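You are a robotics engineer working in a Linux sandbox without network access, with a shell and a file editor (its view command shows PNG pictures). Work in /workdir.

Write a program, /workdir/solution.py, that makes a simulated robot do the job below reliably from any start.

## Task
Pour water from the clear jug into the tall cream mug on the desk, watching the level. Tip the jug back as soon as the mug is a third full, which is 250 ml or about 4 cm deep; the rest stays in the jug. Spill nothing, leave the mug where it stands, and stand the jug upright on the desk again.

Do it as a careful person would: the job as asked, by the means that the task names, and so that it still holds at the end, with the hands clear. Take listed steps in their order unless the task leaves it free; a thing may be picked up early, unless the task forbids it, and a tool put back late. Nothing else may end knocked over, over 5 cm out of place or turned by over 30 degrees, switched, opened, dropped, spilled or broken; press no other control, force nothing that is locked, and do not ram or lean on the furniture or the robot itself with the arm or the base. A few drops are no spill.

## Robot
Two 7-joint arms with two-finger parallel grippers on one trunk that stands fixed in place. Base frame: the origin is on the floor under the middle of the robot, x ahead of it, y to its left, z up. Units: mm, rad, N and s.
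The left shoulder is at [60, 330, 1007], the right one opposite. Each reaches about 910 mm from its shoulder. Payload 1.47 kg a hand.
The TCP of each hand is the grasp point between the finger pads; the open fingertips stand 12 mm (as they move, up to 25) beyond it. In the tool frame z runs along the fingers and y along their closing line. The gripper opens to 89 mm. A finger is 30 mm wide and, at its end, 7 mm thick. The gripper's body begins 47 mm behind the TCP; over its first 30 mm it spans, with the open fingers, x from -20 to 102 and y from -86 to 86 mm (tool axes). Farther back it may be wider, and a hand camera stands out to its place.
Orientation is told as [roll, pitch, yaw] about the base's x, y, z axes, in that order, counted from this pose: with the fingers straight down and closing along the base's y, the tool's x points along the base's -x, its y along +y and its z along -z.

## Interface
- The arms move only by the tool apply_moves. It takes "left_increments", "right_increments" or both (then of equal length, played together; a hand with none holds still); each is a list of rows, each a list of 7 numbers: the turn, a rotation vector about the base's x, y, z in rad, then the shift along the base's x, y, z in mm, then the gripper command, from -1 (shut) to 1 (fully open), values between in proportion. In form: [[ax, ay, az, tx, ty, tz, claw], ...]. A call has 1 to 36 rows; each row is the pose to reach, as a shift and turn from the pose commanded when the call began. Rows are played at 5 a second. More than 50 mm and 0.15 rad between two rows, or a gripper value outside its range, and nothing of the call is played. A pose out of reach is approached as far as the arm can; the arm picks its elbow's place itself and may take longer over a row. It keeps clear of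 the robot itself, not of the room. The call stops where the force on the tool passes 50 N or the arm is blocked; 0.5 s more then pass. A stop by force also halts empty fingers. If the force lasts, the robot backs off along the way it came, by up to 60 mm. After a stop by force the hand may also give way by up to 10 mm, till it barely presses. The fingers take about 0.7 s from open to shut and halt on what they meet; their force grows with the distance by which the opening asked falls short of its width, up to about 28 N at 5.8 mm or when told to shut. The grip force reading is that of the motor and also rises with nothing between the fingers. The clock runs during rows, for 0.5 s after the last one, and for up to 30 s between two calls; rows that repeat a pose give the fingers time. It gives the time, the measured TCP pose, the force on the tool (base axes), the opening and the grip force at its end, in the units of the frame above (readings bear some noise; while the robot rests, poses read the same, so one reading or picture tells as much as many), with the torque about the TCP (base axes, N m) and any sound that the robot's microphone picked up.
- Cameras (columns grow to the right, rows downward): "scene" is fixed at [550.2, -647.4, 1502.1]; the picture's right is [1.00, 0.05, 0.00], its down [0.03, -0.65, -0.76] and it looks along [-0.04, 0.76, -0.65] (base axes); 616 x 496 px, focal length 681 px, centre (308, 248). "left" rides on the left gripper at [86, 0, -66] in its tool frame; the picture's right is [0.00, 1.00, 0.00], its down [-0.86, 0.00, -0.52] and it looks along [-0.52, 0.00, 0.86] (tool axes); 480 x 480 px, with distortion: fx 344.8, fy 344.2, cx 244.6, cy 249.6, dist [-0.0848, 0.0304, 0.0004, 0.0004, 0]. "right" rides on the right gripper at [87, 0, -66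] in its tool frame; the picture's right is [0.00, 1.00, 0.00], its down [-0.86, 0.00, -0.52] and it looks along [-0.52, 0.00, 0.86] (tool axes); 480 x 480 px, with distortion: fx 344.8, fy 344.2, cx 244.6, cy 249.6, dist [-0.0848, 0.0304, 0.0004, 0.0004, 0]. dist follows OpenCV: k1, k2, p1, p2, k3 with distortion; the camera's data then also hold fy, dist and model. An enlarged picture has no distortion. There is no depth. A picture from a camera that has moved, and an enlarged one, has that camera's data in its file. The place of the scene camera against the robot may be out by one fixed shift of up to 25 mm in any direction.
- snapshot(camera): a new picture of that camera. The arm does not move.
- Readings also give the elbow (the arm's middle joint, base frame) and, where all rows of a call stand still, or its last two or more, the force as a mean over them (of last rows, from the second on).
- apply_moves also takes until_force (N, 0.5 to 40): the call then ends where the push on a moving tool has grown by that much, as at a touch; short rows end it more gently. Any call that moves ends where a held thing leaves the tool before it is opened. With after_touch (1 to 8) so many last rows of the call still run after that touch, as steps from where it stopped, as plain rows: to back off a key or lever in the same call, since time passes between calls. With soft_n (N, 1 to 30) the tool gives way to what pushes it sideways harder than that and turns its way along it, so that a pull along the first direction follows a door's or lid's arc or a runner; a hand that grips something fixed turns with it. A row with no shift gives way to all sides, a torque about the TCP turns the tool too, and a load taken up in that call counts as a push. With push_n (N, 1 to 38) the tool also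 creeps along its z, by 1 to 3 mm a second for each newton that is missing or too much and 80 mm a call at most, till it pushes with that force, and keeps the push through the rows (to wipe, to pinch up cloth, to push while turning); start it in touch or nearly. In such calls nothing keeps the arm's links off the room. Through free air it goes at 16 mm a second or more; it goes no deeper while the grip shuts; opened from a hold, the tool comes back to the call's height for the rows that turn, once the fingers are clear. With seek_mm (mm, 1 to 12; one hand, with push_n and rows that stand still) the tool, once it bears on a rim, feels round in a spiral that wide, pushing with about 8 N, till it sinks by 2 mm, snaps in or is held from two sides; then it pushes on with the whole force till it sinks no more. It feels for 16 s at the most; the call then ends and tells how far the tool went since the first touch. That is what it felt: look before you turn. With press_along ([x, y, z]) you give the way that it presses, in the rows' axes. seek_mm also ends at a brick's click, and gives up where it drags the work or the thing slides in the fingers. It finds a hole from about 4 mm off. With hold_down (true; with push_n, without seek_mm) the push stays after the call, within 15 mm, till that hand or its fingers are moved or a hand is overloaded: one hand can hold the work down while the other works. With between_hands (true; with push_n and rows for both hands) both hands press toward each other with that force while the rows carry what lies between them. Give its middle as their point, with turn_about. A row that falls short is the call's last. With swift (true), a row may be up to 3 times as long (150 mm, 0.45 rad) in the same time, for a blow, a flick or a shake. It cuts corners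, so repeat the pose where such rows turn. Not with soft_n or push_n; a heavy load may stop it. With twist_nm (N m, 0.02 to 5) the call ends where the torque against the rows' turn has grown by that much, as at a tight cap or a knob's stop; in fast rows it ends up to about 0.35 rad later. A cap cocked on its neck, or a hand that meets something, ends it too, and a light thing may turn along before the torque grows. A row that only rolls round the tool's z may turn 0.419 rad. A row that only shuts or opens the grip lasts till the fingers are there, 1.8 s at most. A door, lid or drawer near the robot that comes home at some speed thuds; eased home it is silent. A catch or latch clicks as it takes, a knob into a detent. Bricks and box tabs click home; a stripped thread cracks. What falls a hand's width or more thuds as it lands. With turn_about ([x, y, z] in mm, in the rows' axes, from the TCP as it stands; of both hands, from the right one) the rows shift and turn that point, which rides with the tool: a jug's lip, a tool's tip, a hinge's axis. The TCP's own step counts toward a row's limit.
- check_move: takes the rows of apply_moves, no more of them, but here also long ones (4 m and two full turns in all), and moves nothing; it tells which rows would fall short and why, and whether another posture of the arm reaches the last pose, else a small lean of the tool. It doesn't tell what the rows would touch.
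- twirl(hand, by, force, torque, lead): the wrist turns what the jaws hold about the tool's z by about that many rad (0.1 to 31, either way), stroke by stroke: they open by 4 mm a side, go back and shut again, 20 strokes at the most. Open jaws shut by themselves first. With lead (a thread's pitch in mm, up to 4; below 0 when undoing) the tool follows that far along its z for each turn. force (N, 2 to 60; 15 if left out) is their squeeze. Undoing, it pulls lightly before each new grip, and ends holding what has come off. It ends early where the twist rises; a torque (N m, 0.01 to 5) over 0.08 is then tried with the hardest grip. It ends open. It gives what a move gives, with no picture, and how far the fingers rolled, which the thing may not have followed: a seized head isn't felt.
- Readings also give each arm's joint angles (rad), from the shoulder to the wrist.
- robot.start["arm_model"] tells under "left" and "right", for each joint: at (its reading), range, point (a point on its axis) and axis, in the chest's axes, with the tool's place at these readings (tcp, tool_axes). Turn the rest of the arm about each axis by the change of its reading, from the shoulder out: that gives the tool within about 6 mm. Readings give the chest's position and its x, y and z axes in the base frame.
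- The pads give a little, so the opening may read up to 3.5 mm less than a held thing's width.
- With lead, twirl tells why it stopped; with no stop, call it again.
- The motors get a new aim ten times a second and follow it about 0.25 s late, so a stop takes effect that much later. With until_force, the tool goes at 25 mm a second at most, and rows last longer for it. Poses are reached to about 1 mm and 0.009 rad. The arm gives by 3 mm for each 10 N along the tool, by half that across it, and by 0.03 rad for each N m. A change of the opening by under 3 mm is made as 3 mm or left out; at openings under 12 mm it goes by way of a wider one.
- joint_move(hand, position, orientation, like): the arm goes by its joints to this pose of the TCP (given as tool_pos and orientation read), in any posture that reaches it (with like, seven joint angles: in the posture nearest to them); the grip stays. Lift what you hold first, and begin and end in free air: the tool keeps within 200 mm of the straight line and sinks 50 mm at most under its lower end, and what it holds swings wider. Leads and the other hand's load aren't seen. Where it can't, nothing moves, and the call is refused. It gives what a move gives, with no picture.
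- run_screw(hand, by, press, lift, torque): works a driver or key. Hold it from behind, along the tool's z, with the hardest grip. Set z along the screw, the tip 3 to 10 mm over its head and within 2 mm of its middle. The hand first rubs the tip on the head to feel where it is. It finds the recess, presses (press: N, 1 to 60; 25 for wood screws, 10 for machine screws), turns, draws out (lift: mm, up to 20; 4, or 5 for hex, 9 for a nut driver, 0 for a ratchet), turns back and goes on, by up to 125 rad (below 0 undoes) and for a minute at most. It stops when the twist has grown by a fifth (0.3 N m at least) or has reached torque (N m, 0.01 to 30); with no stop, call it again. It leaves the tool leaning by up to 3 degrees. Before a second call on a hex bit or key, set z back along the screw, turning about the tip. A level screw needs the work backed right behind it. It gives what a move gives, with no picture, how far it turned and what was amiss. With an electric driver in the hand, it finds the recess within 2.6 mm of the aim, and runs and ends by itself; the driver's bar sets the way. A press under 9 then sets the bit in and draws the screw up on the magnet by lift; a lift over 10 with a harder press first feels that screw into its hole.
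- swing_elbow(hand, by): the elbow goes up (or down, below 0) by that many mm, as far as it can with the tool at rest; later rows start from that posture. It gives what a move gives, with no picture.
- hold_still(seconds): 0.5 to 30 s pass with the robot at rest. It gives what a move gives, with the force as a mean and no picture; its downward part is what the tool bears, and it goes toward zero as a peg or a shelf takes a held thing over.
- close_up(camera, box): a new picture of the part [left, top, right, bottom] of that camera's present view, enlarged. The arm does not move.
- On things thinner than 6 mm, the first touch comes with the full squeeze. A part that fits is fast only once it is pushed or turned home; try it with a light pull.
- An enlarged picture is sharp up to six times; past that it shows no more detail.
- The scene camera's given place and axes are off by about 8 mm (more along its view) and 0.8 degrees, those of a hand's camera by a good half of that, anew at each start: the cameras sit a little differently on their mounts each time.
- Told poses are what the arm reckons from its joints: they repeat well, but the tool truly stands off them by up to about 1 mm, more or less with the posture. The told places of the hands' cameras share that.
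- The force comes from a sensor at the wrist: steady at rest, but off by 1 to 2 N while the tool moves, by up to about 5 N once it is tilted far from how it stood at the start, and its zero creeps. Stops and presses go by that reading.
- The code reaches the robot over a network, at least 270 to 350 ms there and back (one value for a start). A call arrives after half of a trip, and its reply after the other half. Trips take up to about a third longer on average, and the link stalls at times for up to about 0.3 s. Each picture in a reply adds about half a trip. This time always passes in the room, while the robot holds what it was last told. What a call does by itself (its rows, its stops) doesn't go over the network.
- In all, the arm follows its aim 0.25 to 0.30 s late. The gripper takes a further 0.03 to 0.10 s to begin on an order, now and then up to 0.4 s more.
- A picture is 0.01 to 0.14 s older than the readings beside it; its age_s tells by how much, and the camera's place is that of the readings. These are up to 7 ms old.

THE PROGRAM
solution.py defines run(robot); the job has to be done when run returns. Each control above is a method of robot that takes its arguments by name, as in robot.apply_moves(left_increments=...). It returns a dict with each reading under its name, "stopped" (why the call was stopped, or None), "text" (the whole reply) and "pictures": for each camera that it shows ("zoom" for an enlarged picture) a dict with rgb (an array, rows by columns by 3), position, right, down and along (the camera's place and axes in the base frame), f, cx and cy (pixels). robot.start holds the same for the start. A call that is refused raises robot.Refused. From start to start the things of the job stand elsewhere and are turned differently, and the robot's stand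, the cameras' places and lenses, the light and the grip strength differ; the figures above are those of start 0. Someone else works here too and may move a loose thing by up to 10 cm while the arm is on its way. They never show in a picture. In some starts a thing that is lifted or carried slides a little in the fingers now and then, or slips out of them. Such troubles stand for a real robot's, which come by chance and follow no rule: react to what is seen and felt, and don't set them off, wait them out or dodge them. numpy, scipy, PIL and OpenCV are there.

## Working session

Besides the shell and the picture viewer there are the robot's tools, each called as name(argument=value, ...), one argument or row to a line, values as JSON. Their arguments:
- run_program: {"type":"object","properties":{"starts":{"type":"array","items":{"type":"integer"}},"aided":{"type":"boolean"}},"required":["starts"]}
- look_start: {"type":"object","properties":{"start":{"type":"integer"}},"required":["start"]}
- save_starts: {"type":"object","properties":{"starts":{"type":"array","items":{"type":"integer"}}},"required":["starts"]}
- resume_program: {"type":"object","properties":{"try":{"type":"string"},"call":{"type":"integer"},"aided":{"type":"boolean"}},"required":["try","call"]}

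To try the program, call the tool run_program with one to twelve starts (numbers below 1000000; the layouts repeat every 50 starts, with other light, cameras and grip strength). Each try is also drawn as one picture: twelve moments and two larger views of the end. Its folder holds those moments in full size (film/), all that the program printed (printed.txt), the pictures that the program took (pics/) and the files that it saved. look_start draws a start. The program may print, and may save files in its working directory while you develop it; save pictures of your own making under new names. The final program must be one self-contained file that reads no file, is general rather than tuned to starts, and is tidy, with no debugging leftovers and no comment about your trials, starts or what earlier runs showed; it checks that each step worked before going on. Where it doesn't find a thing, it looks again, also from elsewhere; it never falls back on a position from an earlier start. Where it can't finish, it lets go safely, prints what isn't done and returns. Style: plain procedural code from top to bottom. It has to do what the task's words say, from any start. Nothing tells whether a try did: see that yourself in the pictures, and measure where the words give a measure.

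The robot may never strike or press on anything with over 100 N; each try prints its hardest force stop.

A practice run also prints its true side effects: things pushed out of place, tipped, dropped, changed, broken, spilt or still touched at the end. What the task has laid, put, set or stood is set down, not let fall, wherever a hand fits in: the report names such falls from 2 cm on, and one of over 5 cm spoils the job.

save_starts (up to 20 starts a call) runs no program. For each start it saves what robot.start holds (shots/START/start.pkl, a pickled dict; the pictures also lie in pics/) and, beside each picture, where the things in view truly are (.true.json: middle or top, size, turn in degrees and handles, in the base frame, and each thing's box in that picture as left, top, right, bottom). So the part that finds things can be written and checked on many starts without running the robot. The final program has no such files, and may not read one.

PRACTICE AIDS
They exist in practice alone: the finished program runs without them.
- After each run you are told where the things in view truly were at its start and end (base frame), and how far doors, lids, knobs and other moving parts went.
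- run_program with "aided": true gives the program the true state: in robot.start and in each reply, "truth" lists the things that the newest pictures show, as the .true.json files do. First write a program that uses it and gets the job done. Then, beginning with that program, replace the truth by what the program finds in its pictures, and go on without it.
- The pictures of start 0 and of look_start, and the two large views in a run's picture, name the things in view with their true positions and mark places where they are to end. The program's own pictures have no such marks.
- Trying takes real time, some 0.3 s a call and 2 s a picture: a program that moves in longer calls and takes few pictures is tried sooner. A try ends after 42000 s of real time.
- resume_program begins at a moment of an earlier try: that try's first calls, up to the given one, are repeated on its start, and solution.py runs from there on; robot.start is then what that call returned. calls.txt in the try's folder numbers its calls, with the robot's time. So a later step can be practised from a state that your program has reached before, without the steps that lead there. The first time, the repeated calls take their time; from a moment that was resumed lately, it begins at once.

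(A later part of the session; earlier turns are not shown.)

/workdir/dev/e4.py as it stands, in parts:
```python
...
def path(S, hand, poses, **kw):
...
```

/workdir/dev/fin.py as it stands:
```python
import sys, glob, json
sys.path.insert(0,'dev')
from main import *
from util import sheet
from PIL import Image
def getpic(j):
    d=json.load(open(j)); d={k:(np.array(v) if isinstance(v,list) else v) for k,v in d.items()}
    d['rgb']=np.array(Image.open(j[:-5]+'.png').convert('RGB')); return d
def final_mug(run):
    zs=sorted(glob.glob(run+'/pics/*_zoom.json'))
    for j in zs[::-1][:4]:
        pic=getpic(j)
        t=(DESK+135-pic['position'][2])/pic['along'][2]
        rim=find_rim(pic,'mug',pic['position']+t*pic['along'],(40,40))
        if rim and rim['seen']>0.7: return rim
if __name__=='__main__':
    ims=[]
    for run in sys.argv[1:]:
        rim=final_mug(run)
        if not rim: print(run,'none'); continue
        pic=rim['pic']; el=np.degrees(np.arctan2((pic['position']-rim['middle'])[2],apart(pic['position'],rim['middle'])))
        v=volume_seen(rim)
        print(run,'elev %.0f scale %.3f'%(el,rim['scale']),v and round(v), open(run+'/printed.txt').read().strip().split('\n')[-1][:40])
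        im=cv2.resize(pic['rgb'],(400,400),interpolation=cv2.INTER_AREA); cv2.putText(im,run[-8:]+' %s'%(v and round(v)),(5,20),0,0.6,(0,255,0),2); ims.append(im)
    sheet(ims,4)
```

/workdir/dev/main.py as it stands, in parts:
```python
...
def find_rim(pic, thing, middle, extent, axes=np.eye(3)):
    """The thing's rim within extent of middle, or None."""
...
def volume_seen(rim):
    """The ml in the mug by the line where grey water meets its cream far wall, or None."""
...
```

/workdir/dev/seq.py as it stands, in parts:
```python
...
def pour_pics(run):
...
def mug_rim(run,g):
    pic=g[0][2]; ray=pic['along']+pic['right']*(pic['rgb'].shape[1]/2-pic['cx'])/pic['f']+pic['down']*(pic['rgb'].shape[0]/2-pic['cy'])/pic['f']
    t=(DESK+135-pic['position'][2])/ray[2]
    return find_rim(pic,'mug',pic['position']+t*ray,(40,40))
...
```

```bash
cd /workdir && for k in 297 282 313 325 362 308 411 417 470 523 527 598; do echo -n "$k: "; python dev/seq.py runs/047_start$k | awk '{printf "%s ", $4}'; echo; done; python dev/fin.py runs/047_start{297,282,313,325,362,308,411,417,470,523,527,598}
```

```text
297: [None] [None] [None] [42] [53] [136] [181] [226] [229] 
282: [None] [None] [None] [15] [65] [131] [174] [256] [263] 
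313: [None] [None] [None] [-5] [101] [153] [184] [233] [244] 
325: [None] [None] [None] [None] [-20] [33] [126] [146] [184] [231] [236] 
362: [None] [None] [None] [12] [75] [143] [186] [231] [248] 
308: [None] [None] [None] [17] [45] [95] [130] [163] [223] [239] 
411: [None] [None] [None] [None] [-12] [42] [130] [161] [199] [236] [261] 
417: [None] [None] [None] [None] [66] [141] [178] [224] [243] 
470: [None] [None] [None] [None] [None] [65] [123] [181] [196] [223] [234] 
523: [None] [None] [None] [22] [78] [95] [171] [224] [246] 
527: [None] [None] [None] [None] [65] [130] [178] [224] [244] 
598: [None] [None] [None] [38] [61] [81] [158] [203] [223] [233] 
runs/047_start297 elev 71 scale 1.003 221 Done: the mug holds about 222 ml and the
runs/047_start282 elev 70 scale 1.031 278 Done: the mug holds about 276 ml and the
runs/047_start313 elev 70 scale 0.998 224 Done: the mug holds about 227 ml and the
runs/047_start325 elev 70 scale 1.027 234 Done: the mug holds about 234 ml and the
runs/047_start362 elev 71 scale 1.005 249 Done: the mug holds about 249 ml and the
runs/047_start308 elev 70 scale 1.043 236 Done: the mug holds about 238 ml and the
runs/047_start411 elev 70 scale 1.026 261 Done: the mug holds about 261 ml and the
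runs/047_start417 elev 70 scale 1.044 234 Done: the mug holds about 235 ml and the
runs/047_start470 elev 70 scale 1.046 224 Done: the mug holds about 226 ml and the
runs/047_start523 elev 70 scale 1.035 233 Done: the mug holds about 234 ml and the
runs/047_start527 elev 70 scale 1.009 254 Done: the mug holds about 253 ml and the
runs/047_start598 elev 70 scale 0.988 233 Done: the mug holds about 233 ml and the
```

View /workdir/pics/m.png

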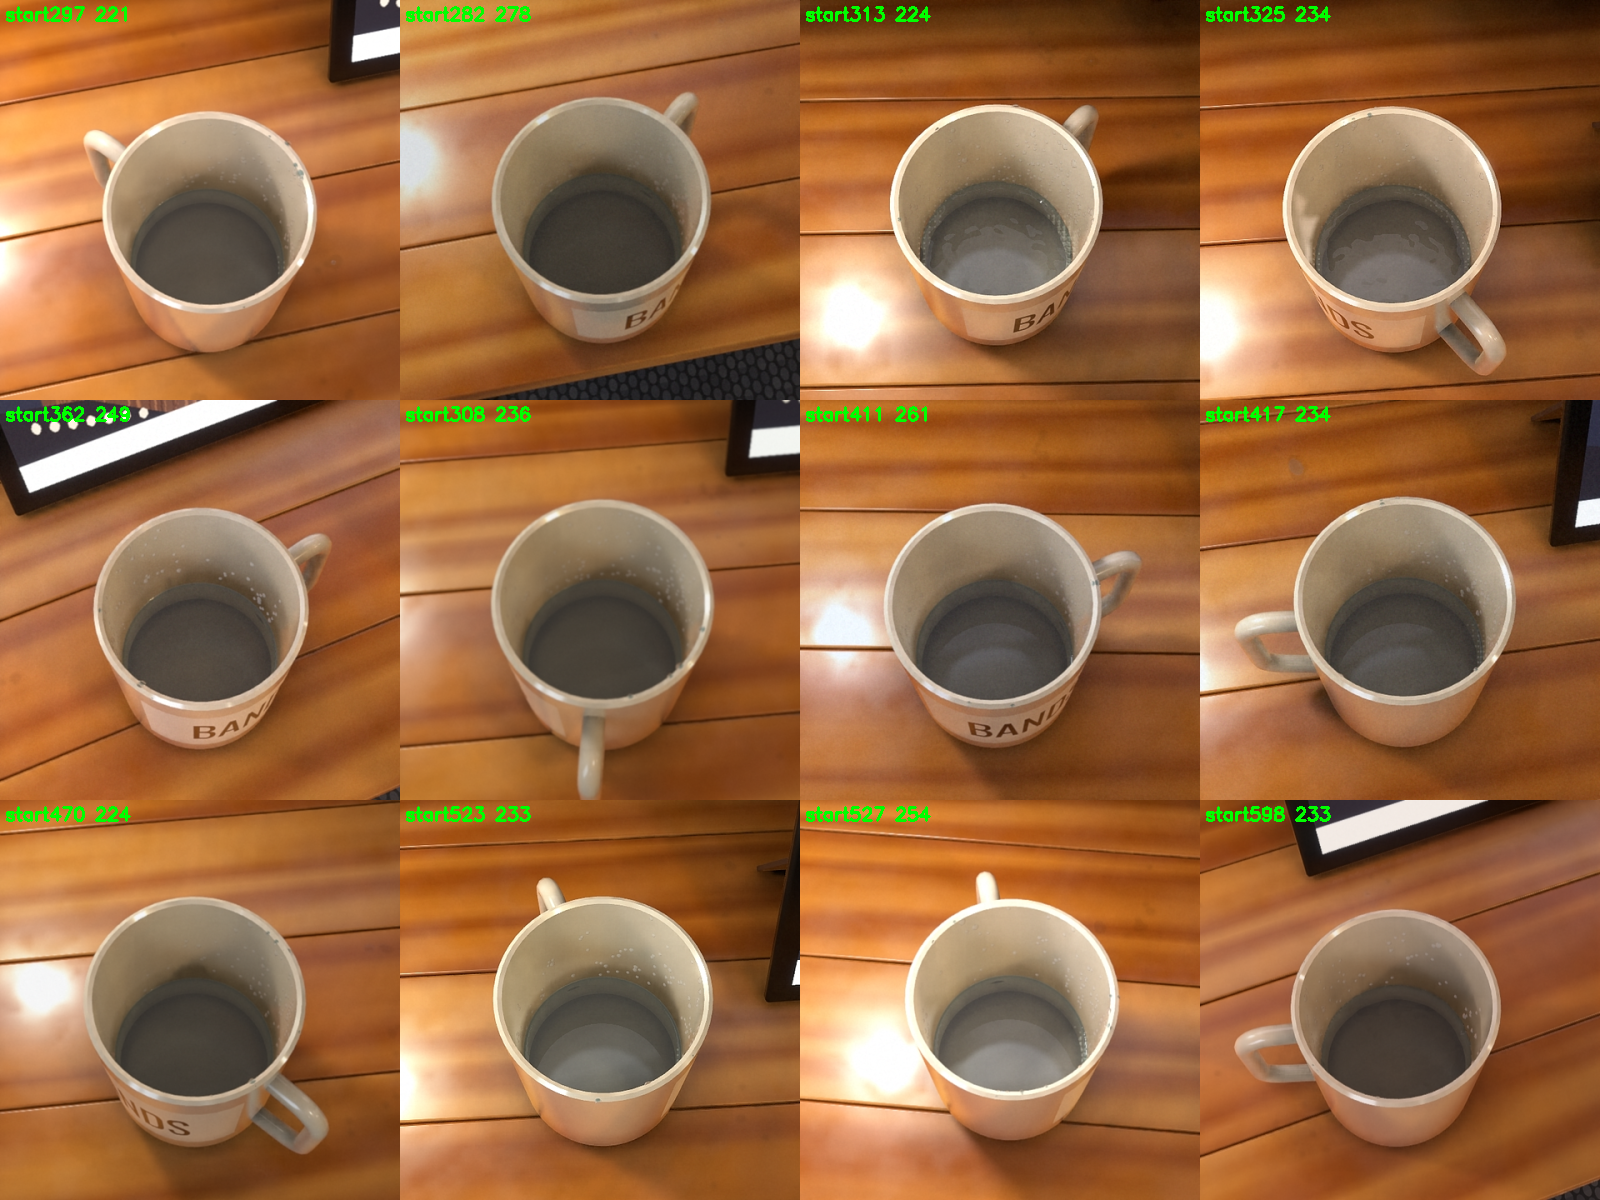

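View /workdir/runs/047_start470/film.png

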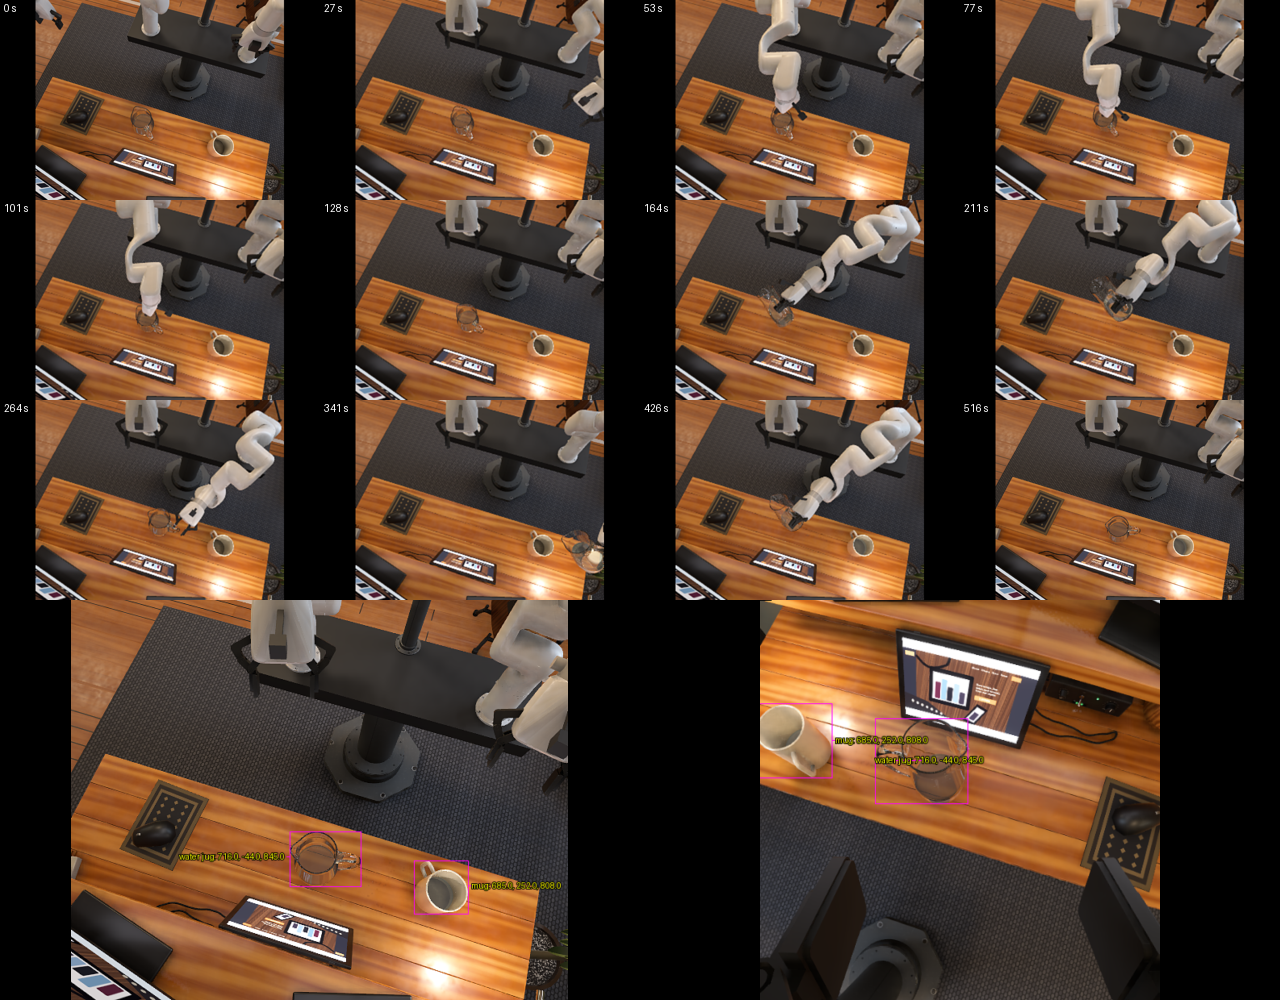

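```bash
cd /workdir && grep -n "RUN_ON =" dev/main_v*.py; for f in runs/03[068]_*/notes.txt runs/04[0-3]_*/notes.txt; do [ -f $f ] && echo "$f: $(grep -a '^seen' $f | tail -2 | head -1)"; done 2>/dev/null | grep seen
```

```text
dev/main_v1.py:66:RUN_ON = 0.3            # the share of a step's water that still follows when the jug is tipped back
dev/main_v10.py:71:RUN_ON = 33.0             # what still follows when the jug is tipped back
dev/main_v11.py:71:RUN_ON = 33.0             # what still follows when the jug is tipped back
dev/main_v2.py:69:RUN_ON = 0.3            # the share of a step's water that still follows when the jug is tipped back
dev/main_v3.py:71:RUN_ON = 0.3            # the share of a step's water that still follows when the jug is tipped back
dev/main_v4.py:70:RUN_ON = 25.0             # what still follows when the jug is tipped back
dev/main_v5.py:70:RUN_ON = 25.0             # what still follows when the jug is tipped back
dev/main_v6.py:70:RUN_ON = 25.0             # what still follows when the jug is tipped back
dev/main_v7.py:70:RUN_ON = 32.0             # what still follows when the jug is tipped back
dev/main_v8.py:70:RUN_ON = 32.0             # what still follows when the jug is tipped back
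dev/main_v9.py:71:RUN_ON = 32.0             # what still follows when the jug is tipped back
runs/036_start101/notes.txt: seen 241 weighed 210
runs/036_start103/notes.txt: seen 267 weighed 282
runs/036_start105/notes.txt: seen 257 weighed 210
runs/036_start107/notes.txt: seen 246 weighed 208
runs/036_start110/notes.txt: seen 243 weighed 220
runs/036_start112/notes.txt: seen 249 weighed 144
runs/036_start114/notes.txt: seen 243 weighed 239
runs/036_start118/notes.txt: seen 257 weighed 290
runs/036_start121/notes.txt: seen 218 weighed 225
runs/036_start124/notes.txt: seen 239 weighed 201
runs/036_start126/notes.txt: seen 233 weighed 224
runs/036_start129/notes.txt: seen 238 weighed 242
runs/038_start173/notes.txt: seen 229 weighed 213
runs/038_start175/notes.txt: seen 233 weighed 241
runs/038_start177/notes.txt: seen 240 weighed 251
runs/038_start178/notes.txt: seen 247 weighed 225
runs/038_start179/notes.txt: seen 222 weighed 245
runs/038_start206/notes.txt: seen 243 weighed 216
runs/041_start202/notes.txt: seen None weighed 250
runs/041_start204/notes.txt: seen None weighed 250
runs/041_start207/notes.txt: seen None weighed 250
runs/041_start209/notes.txt: seen None weighed 250
runs/041_start213/notes.txt: seen None weighed 250
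runs/041_start218/notes.txt: seen None weighed 250
runs/041_start219/notes.txt: seen None weighed 250
runs/041_start220/notes.txt: seen None weighed 250
runs/041_start225/notes.txt: seen None weighed 250
runs/041_start227/notes.txt: seen None weighed 250
runs/041_start229/notes.txt: seen None weighed 250
runs/041_start256/notes.txt: seen None weighed 250
runs/043_start32/notes.txt: seen 246 weighed 203
```

```bash
cd /workdir && cat > /tmp/c.py <<'EOF'
import sys; sys.path.insert(0,'dev')
from seq import *
from multiprocessing import Pool
def one(run):
    try:
        g=pour_pics(run); r0=mug_rim(run,g)
        vs=[]
        for n,t,pic in g[2:]:
            rim=find_rim(pic,'mug',r0['middle'],(15,15)); vs.append(rim and volume_seen(rim))
        rim=final_mug(run); calm=rim and volume_seen(rim)
        return run,[v and round(v) for v in vs[-5:]],calm and round(calm)
    except Exception as e: return run,None,None
if __name__=='__main__':
    for pre in ('036','042','044','047'):
        with Pool(2) as p: R=p.map(one,sorted(glob.glob('runs/%s_*'%pre)))
        for r in R: print(*r)
        A=np.array([(r[1][-1],r[2]) for r in R if r[1] and r[1][-1] and r[2] and r[1][-1]>150],float)
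        print(pre,'post %.0f+-%.0f calm %.0f+-%.0f both %.0f+-%.0f'%(A[:,0].mean(),A[:,0].std(),A[:,1].mean(),A[:,1].std(),A.mean(),A.mean(1).std()))
EOF
python /tmp/c.py; diff <(sed -n '/^def blend/,/^def fill_mug/p' dev/main_v9.py) <(sed -n '/^def blend/,/^def fill_mug/p' dev/main.py)
```

```text
runs/036_start101 [63, 116, 178, 241, 251] 251
runs/036_start103 [108, 145, 196, 266, 261] 278
runs/036_start105 [105, 170, 203, 256, 279] 284
runs/036_start107 [125, 170, 209, 246, 249] 243
runs/036_start110 [146, 194, 211, 243, 251] 263
runs/036_start112 [85, 153, 178, 249, 264] 266
runs/036_start114 [138, 173, 233, 243, 261] 256
runs/036_start118 [88, 138, 191, 256, 264] 261
runs/036_start121 [90, 133, 196, 219, 263] 278
runs/036_start124 [121, 156, 206, 239, 264] 271
runs/036_start126 [93, 151, 186, 233, 261] 269
runs/036_start129 [128, 156, 209, 239, 253] 254
036 post 260+-8 calm 264+-12 both 262+-9
runs/042_start30 [100, 165, 170, 239, 256] 256
runs/042_start31 [128, 174, 211, 226, 231] 248
runs/042_start32 [166, 173, 266, 281, 296] 297
runs/042_start33 [78, 115, 173, 239, 251] 256
runs/042_start34 [96, 151, 179, 254, 269] 271
runs/042_start35 [80, 155, 218, 243, 231] 231
runs/042_start36 [118, 166, 218, 243, 261] 264
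runs/042_start37 [71, 121, 168, 248, 259] 273
runs/042_start38 [105, 131, 189, 224, 249] 244
runs/042_start39 [110, 186, 206, 249, 253] 249
runs/042_start40 [118, 188, 199, 239, 246] 259
runs/042_start41 [88, 131, 176, 238, 243] 254
042 post 254+-17 calm 258+-16 both 256+-16
runs/044_start42 [86, 173, 209, 223, 253] 254
runs/044_start43 [91, 121, 161, 223, 249] 246
runs/044_start44 [86, 135, 189, 223, 241] 256
runs/044_start45 [128, 163, 199, 224, 248] 233
runs/044_start46 [65, 116, 171, 241, 254] 264
runs/044_start47 None None
runs/044_start48 [91, 161, 204, 229, 243] 224
runs/044_start49 [61, 133, 213, 251, 253] 256
044 post 249+-5 calm 248+-13 both 248+-8
runs/047_start282 [65, 131, 174, 256, 263] 278
runs/047_start297 [53, 136, 181, 226, 229] 221
runs/047_start308 [95, 130, 163, 223, 239] 236
runs/047_start313 [101, 153, 184, 233, 244] 224
runs/047_start325 [126, 146, 184, 231, 236] 234
runs/047_start362 [75, 143, 186, 231, 248] 249
runs/047_start411 [130, 161, 199, 236, 261] 261
runs/047_start417 [66, 141, 178, 224, 243] 234
runs/047_start470 [123, 181, 196, 223, 234] 224
runs/047_start523 [78, 95, 171, 224, 246] 233
runs/047_start527 [65, 130, 178, 224, 244] 254
runs/047_start598 [81, 158, 203, 223, 233] 233
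047 post 243+-10 calm 240+-16 both 242+-13
3c3
<     return expected if seen is None else 0.85 * seen + 0.15 * expected
---
>     return expected if seen is None else 0.9 * seen + 0.1 * expected
10c10
<     the tilt. The weight that the hand loses tells where to look for the level.
---
>     the tilt. The weight that the hand loses stands in where the level is not to be seen.
17c17
<     while in_place and tilt < LAST_TILT and np.linalg.norm(slide) < MOST_SLIDE:
---
>     while in_place and s["volume"] < WANTED and tilt < LAST_TILT and np.linalg.norm(slide) < MOST_SLIDE:
27,28c27
<         expected = (weighed + ML_PER_RAD * tilt + np.mean(offsets[-4:])) / 2 if offsets else max(weighed, before + 20)
<         in_place, slide_seen, seen = watch(s, hand, expected)
---
>         in_place, slide_seen, seen = watch(s, hand)
38,39c37
<     seen = watch(s, hand, weighed)[2]
<     s["volume"] = max(blend(seen, weighed), 0)
---
>     s["volume"] = max(blend(watch(s, hand)[2], weighed), 0)
```

```bash
cd /workdir && sed -i 's/^RUN_ON = 33.0 /RUN_ON = 27.0 /' dev/main.py && cp dev/main.py solution.py && cp dev/main.py dev/main_v12.py && diff dev/main_v11.py solution.py
```

```text
71c71
< RUN_ON = 33.0             # what still follows when the jug is tipped back
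---
> RUN_ON = 27.0             # what still follows when the jug is tipped back
```

run_program(
  starts=[601,657,715,774,826,878,934,990,1043,1097,1105,1169],
  aided=false,
)

```text
start 601: the program ran to its end; ended at 402 s after 234 calls; force stops 0; side effects: none; picture: runs/048_start601/film.png
truly, at the start (base frame, mm): water jug middle [726.0, -159.0, 845.0], turned -67.0 degrees; mug middle [816.0, 290.0, 808.0], turned 84.0 degrees
truly, at the end (base frame, mm): water jug middle [683.0, 63.0, 845.0], turned 95.0 degrees; mug middle [816.0, 290.0, 808.0], turned 84.0 degrees
truly, parts that move: little desk lamp power button slides from 0 (shut) to 3 (open) mm: -0 at the start, -0 to -0 on the way, -0 at the end; audio interface gain knob turns from 0 (shut) to 270 (open) degrees: 0 at the start, 0 to 0 on the way, 0 at the end; audio interface phantom switch turns from 0 (shut) to 50 (open) degrees: -0 at the start, -0 to -0 on the way, -0 at the end; far screen power button slides from 0 (shut) to 2 (open) mm: -0 at the start, -0 to -0 on the way, -0 at the end; audio interface monitor knob turns from 0 (shut) to 270 (open) degrees: 135 at the start, 135 to 135 on the way, 135 at the end
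Done: the mug holds about 266 ml and the jug stands on the desk.

start 657: the program ran to its end; ended at 345 s after 206 calls; force stops 0; side effects: none; picture: runs/048_start657/film.png
truly, at the start (base frame, mm): water jug middle [682.0, -277.0, 845.0], turned 83.0 degrees; mug middle [709.0, 178.0, 808.0], turned 123.0 degrees
truly, at the end (base frame, mm): water jug middle [665.0, -158.0, 845.0], turned 58.0 degrees; mug middle [709.0, 178.0, 808.0], turned 123.0 degrees
truly, parts that move: audio interface phantom switch turns from 0 (shut) to 50 (open) degrees: -0 at the start, -0 to -0 on the way, -0 at the end; audio interface gain knob turns from 0 (shut) to 270 (open) degrees: 0 at the start, 0 to 0 on the way, 0 at the end; audio interface monitor knob turns from 0 (shut) to 270 (open) degrees: 135 at the start, 135 to 135 on the way, 135 at the end; little desk lamp power button slides from 0 (shut) to 3 (open) mm: -0 at the start, -0 to -0 on the way, -0 at the end; far screen power button slides from 0 (shut) to 2 (open) mm: -0 at the start, -0 to -0 on the way, -0 at the end
Done: the mug holds about 261 ml and the jug stands on the desk.

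start 715: the program ran to its end; ended at 343 s after 215 calls; force stops 0; side effects: none; picture: runs/048_start715/film.png
truly, at the start (base frame, mm): water jug middle [645.0, -64.0, 845.0], turned 46.0 degrees; mug middle [588.0, 259.0, 808.0], turned -76.0 degrees
truly, at the end (base frame, mm): water jug middle [621.0, -51.0, 845.0], turned 62.0 degrees; mug middle [588.0, 259.0, 808.0], turned -76.0 degrees
truly, parts that move: tablet power button slides from 0 (shut) to 1 (open) mm: -0 at the start, -0 to -0 on the way, -0 at the end; audio interface phantom switch turns from 0 (shut) to 50 (open) degrees: -0 at the start, -0 to -0 on the way, -0 at the end; little desk lamp power button slides from 0 (shut) to 3 (open) mm: -0 at the start, -0 to -0 on the way, -0 at the end; audio interface gain knob turns from 0 (shut) to 270 (open) degrees: 0 at the start, 0 to 0 on the way, 0 at the end; far screen power button slides from 0 (shut) to 2 (open) mm: -0 at the start, -0 to -0 on the way, -0 at the end
Done: the mug holds about 265 ml and the jug stands on the desk.

start 774: the program ran to its end; ended at 333 s after 215 calls; force stops 0; side effects: none; picture: runs/048_start774/film.png
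truly, at the start (base frame, mm): water jug middle [608.0, -174.0, 845.0], turned 131.0 degrees; mug middle [598.0, 254.0, 808.0], turned -5.0 degrees
truly, at the end (base frame, mm): water jug middle [650.0, -98.0, 845.0], turned 63.0 degrees; mug middle [598.0, 254.0, 808.0], turned -5.0 degrees
truly, parts that move: tablet power button slides from 0 (shut) to 1 (open) mm: -0 at the start, -0 to -0 on the way, -0 at the end; audio interface gain knob turns from 0 (shut) to 270 (open) degrees: 0 at the start, 0 to 0 on the way, 0 at the end; audio interface phantom switch turns from 0 (shut) to 50 (open) degrees: -0 at the start, -0 to -0 on the way, -0 at the end; audio interface monitor knob turns from 0 (shut) to 270 (open) degrees: 135 at the start, 135 to 135 on the way, 135 at the end; little desk lamp power button slides from 0 (shut) to 3 (open) mm: -0 at the start, -0 to -0 on the way, -0 at the end; far screen power button slides from 0 (shut) to 2 (open) mm: -0 at the start, -0 to -0 on the way, -0 at the end
Done: the mug holds about 254 ml and the jug stands on the desk.

start 826: the program ran to its end; ended at 352 s after 270 calls; force stops 0; side effects: none; picture: runs/048_start826/film.png
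truly, at the start (base frame, mm): water jug middle [647.0, -237.0, 845.0], turned 90.0 degrees; mug middle [654.0, -8.0, 808.0], turned 10.0 degrees; tablet power button middle [842.0, 87.0, 941.0], slid to -0.0 (shut 0.0, open 1.0); tablet computer middle [807.0, -23.0, 841.0], turned -89.0 degrees; far screen middle [962.0, 167.0, 1136.0], turned -74.0 degrees
truly, at the end (base frame, mm): water jug middle [668.0, -266.0, 845.0], turned -48.0 degrees; mug middle [654.0, -8.0, 808.0], turned 10.0 degrees; far screen middle [962.0, 167.0, 1136.0], turned -74.0 degrees
truly, parts that move: tablet power button slides from 0 (shut) to 1 (open) mm: -0 at the start, -0 to -0 on the way, -0 at the end; audio interface phantom switch turns from 0 (shut) to 50 (open) degrees: -0 at the start, -0 to -0 on the way, -0 at the end; audio interface gain knob turns from 0 (shut) to 270 (open) degrees: 0 at the start, 0 to 0 on the way, 0 at the end; audio interface monitor knob turns from 0 (shut) to 270 (open) degrees: 135 at the start, 135 to 135 on the way, 135 at the end; near screen power button slides from 0 (shut) to 2 (open) mm: -0 at the start, -0 to -0 on the way, -0 at the end
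Done: the mug holds about 259 ml and the jug stands on the desk.

start 878: the program ran to its end; ended at 347 s after 210 calls; force stops 0; side effects: none; picture: runs/048_start878/film.png
truly, at the start (base frame, mm): water jug middle [599.0, -94.0, 845.0], turned -103.0 degrees; mug middle [662.0, 173.0, 808.0], turned 171.0 degrees
truly, at the end (base frame, mm): water jug middle [681.0, 473.0, 845.0], turned 67.0 degrees; mug middle [662.0, 173.0, 808.0], turned 171.0 degrees
truly, parts that move: tablet power button slides from 0 (shut) to 1 (open) mm: -0 at the start, -0 to -0 on the way, -0 at the end; audio interface phantom switch turns from 0 (shut) to 50 (open) degrees: -0 at the start, -0 to -0 on the way, -0 at the end; audio interface monitor knob turns from 0 (shut) to 270 (open) degrees: 135 at the start, 135 to 135 on the way, 135 at the end; little desk lamp power button slides from 0 (shut) to 3 (open) mm: -0 at the start, -0 to -0 on the way, -0 at the end; audio interface gain knob turns from 0 (shut) to 270 (open) degrees: 0 at the start, 0 to 0 on the way, 0 at the end; far screen power button slides from 0 (shut) to 2 (open) mm: -0 at the start, -0 to -0 on the way, -0 at the end
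Done: the mug holds about 233 ml and the jug stands on the desk.

start 934: the program ran to its end; ended at 346 s after 269 calls; force stops 0; side effects: none; picture: runs/048_start934/film.png
truly, at the start (base frame, mm): water jug middle [628.0, -258.0, 845.0], turned 97.0 degrees; mug middle [623.0, 44.0, 808.0], turned 119.0 degrees
truly, at the end (base frame, mm): water jug middle [659.0, -252.0, 845.0], turned -50.0 degrees; mug middle [623.0, 44.0, 808.0], turned 119.0 degrees
truly, parts that move: tablet power button slides from 0 (shut) to 1 (open) mm: -0 at the start, -0 to -0 on the way, -0 at the end; audio interface phantom switch turns from 0 (shut) to 50 (open) degrees: -0 at the start, -0 to -0 on the way, -0 at the end; audio interface gain knob turns from 0 (shut) to 270 (open) degrees: 0 at the start, 0 to 0 on the way, 0 at the end; audio interface monitor knob turns from 0 (shut) to 270 (open) degrees: 135 at the start, 135 to 135 on the way, 135 at the end; far screen power button slides from 0 (shut) to 2 (open) mm: -0 at the start, -0 to -0 on the way, -0 at the end; near screen power button slides from 0 (shut) to 2 (open) mm: -0 at the start, -0 to -0 on the way, -0 at the end
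Done: the mug holds about 257 ml and the jug stands on the desk.

start 990: the program ran to its end; ended at 328 s after 212 calls; force stops 0; side effects: none; picture: runs/048_start990/film.png
truly, at the start (base frame, mm): water jug middle [694.0, -254.0, 845.0], turned 109.0 degrees; mug middle [716.0, 176.0, 808.0], turned -97.0 degrees
truly, at the end (base frame, mm): water jug middle [651.0, 473.0, 845.0], turned 73.0 degrees; mug middle [716.0, 176.0, 808.0], turned -98.0 degrees
truly, parts that move: tablet power button slides from 0 (shut) to 1 (open) mm: -0 at the start, -0 to -0 on the way, -0 at the end; little desk lamp power button slides from 0 (shut) to 3 (open) mm: -0 at the start, -0 to -0 on the way, -0 at the end; audio interface phantom switch turns from 0 (shut) to 50 (open) degrees: -0 at the start, -0 to -0 on the way, -0 at the end; audio interface gain knob turns from 0 (shut) to 270 (open) degrees: 0 at the start, 0 to 0 on the way, 0 at the end; audio interface monitor knob turns from 0 (shut) to 270 (open) degrees: 135 at the start, 135 to 135 on the way, 135 at the end; far screen power button slides from 0 (shut) to 2 (open) mm: -0 at the start, -0 to -0 on the way, -0 at the end
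Done: the mug holds about 270 ml and the jug stands on the desk.

start 1043: the program ran to its end; ended at 399 s after 230 calls; force stops 0; side effects: none; picture: runs/048_start1043/film.png
truly, at the start (base frame, mm): water jug middle [558.0, 62.0, 845.0], turned 122.0 degrees; mug middle [644.0, 414.0, 808.0], turned 62.0 degrees
truly, at the end (base frame, mm): water jug middle [596.0, 64.0, 845.0], turned 53.0 degrees; mug middle [644.0, 414.0, 808.0], turned 62.0 degrees; far screen middle [962.0, 217.0, 1136.0], turned -74.0 degrees
truly, parts that move: little desk lamp power button slides from 0 (shut) to 3 (open) mm: -0 at the start, -0 to -0 on the way, -0 at the end; tablet power button slides from 0 (shut) to 1 (open) mm: -0 at the start, -0 to -0 on the way, -0 at the end; audio interface gain knob turns from 0 (shut) to 270 (open) degrees: 0 at the start, 0 to 0 on the way, 0 at the end; far screen power button slides from 0 (shut) to 2 (open) mm: -0 at the start, -0 to -0 on the way, -0 at the end; audio interface phantom switch turns from 0 (shut) to 50 (open) degrees: -0 at the start, -0 to -0 on the way, -0 at the end
Done: the mug holds about 246 ml and the jug stands on the desk.

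start 1097: the program ran to its end; ended at 874 s after 547 calls; force stops 0; side effects: none; picture: runs/048_start1097/film.png
truly, at the start (base frame, mm): water jug middle [677.0, -6.0, 845.0], turned -25.0 degrees; mug middle [696.0, 208.0, 808.0], turned 39.0 degrees
truly, at the end (base frame, mm): water jug middle [633.0, -112.0, 845.0], turned 71.0 degrees; mug middle [696.0, 208.0, 808.0], turned 39.0 degrees
truly, parts that move: tablet power button slides from 0 (shut) to 1 (open) mm: -0 at the start, -0 to -0 on the way, -0 at the end; little desk lamp power button slides from 0 (shut) to 3 (open) mm: -0 at the start, -0 to -0 on the way, -0 at the end; audio interface monitor knob turns from 0 (shut) to 270 (open) degrees: 135 at the start, 135 to 135 on the way, 135 at the end; audio interface gain knob turns from 0 (shut) to 270 (open) degrees: 0 at the start, 0 to 0 on the way, 0 at the end; far screen power button slides from 0 (shut) to 2 (open) mm: -0 at the start, -0 to -0 on the way, -0 at the end; audio interface phantom switch turns from 0 (shut) to 50 (open) degrees: -0 at the start, -0 to -0 on the way, -0 at the end
Done: the mug holds about 234 ml and the jug stands on the desk.

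start 1105: the program ran to its end; ended at 338 s after 215 calls; force stops 0; side effects: none; picture: runs/048_start1105/film.png
truly, at the start (base frame, mm): water jug middle [600.0, -135.0, 845.0], turned -77.0 degrees; mug middle [639.0, 330.0, 808.0], turned -17.0 degrees
truly, at the end (base frame, mm): water jug middle [638.0, 25.0, 845.0], turned 106.0 degrees; mug middle [639.0, 330.0, 808.0], turned -17.0 degrees
truly, parts that move: tablet power button slides from 0 (shut) to 1 (open) mm: -0 at the start, -0 to -0 on the way, -0 at the end; audio interface phantom switch turns from 0 (shut) to 50 (open) degrees: -0 at the start, -0 to -0 on the way, -0 at the end; audio interface monitor knob turns from 0 (shut) to 270 (open) degrees: 135 at the start, 135 to 135 on the way, 135 at the end; little desk lamp power button slides from 0 (shut) to 3 (open) mm: -0 at the start, -0 to -0 on the way, -0 at the end; audio interface gain knob turns from 0 (shut) to 270 (open) degrees: 0 at the start, 0 to 0 on the way, 0 at the end; far screen power button slides from 0 (shut) to 2 (open) mm: -0 at the start, -0 to -0 on the way, -0 at the end
Done: the mug holds about 254 ml and the jug stands on the desk.

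start 1169: the program ran to its end; ended at 362 s after 212 calls; force stops 0; side effects: none; picture: runs/048_start1169/film.png
truly, at the start (base frame, mm): water jug middle [675.0, -317.0, 845.0], turned -138.0 degrees; mug middle [697.0, 222.0, 808.0], turned -98.0 degrees
truly, at the end (base frame, mm): water jug middle [614.0, -34.0, 845.0], turned 84.0 degrees; mug middle [697.0, 222.0, 808.0], turned -98.0 degrees
truly, parts that move: tablet power button slides from 0 (shut) to 1 (open) mm: -0 at the start, -0 to -0 on the way, -0 at the end; little desk lamp power button slides from 0 (shut) to 3 (open) mm: -0 at the start, -0 to -0 on the way, -0 at the end; audio interface gain knob turns from 0 (shut) to 270 (open) degrees: 0 at the start, 0 to 0 on the way, 0 at the end; audio interface phantom switch turns from 0 (shut) to 50 (open) degrees: -0 at the start, -0 to -0 on the way, -0 at the end; audio interface monitor knob turns from 0 (shut) to 270 (open) degrees: 135 at the start, 135 to 135 on the way, 135 at the end; far screen power button slides from 0 (shut) to 2 (open) mm: -0 at the start, -0 to -0 on the way, -0 at the end
Done: the mug holds about 269 ml and the jug stands on the desk.
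```

```bash
cd /workdir && python dev/fin.py runs/048_start{601,657,715,774,826,878,934,990,1043,1097,1105,1169}; awk '{printf "%s", ($4=="apply_moves"?"m":$4=="check_move"?".":$4=="hold_still"?"h":$4=="joint_move"?"J":$4=="close_up"?"Z":"S"); if ($4=="snapshot") printf "(%s:%s)",$1,$2}' runs/048_start1097/calls.txt; echo
```

```text
runs/048_start601 elev 69 scale 0.995 268 Done: the mug holds about 266 ml and the
runs/048_start657 elev 70 scale 1.004 261 Done: the mug holds about 261 ml and the
runs/048_start715 elev 70 scale 1.002 264 Done: the mug holds about 265 ml and the
runs/048_start774 elev 70 scale 1.011 254 Done: the mug holds about 254 ml and the
runs/048_start826 elev 70 scale 1.029 259 Done: the mug holds about 259 ml and the
runs/048_start878 elev 69 scale 1.034 231 Done: the mug holds about 233 ml and the
runs/048_start934 elev 70 scale 1.013 258 Done: the mug holds about 257 ml and the
runs/048_start990 elev 70 scale 1.019 271 Done: the mug holds about 270 ml and the
runs/048_start1043 elev 69 scale 1.026 244 Done: the mug holds about 246 ml and the
runs/048_start1097 elev 70 scale 0.987 233 Done: the mug holds about 234 ml and the
runs/048_start1105 elev 70 scale 1.003 254 Done: the mug holds about 254 ml and the
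runs/048_start1169 elev 70 scale 1.024 271 Done: the mug holds about 269 ml and the
JJJmJmmS(8:12.8)JmS(11:15.6)S(12:16.0).mZmZmZJm.mZmZmZJm....................mmS(53:58.2)mS(55:60.3)mhmmhmhmhmhmhmhmhmhhmhmhmhmhmmmJm.mZJm.mZJm............mmmm.mZmhmZS(122:163.8)Jmmmhm.m.mZmZmhmmZmZmZmZmZmZmZmZmZmmhhZmJm.m.mZmZmhmmZmZmZmZmZmZmZmZmZmmhhZmJm.m.mZmZmhmmZmZmZmZmZmZmZmZmZmmhhZmJm.m.mZmZmhmmZmZmZmZmZmZmZmmhhZmJmhmJm....mmmmmmhmhmhmhmhmmmhmhmmhmhmhmhmhmmJm.mZJm.mZJm....................mmS(345:529.6)mS(347:531.5)mhmmhmhmhmhmhmhmhmhhmhmhmhmhmmmJm.mZJm.mZJm............mmmm.mZmhmZS(414:629.8)Jmmmhm.m.mZmZmhmmZmZmZmZmZmZmZmZmZmZmmhhZmJm.m.mZmZmhmmZmZmZmZmZmZmZmZmZmZmZmZmmhhZmJmhmJm...mmmmmmhmhmhmhmhmmmhmhmmhmhmmJm.mZJm.mZJm
```

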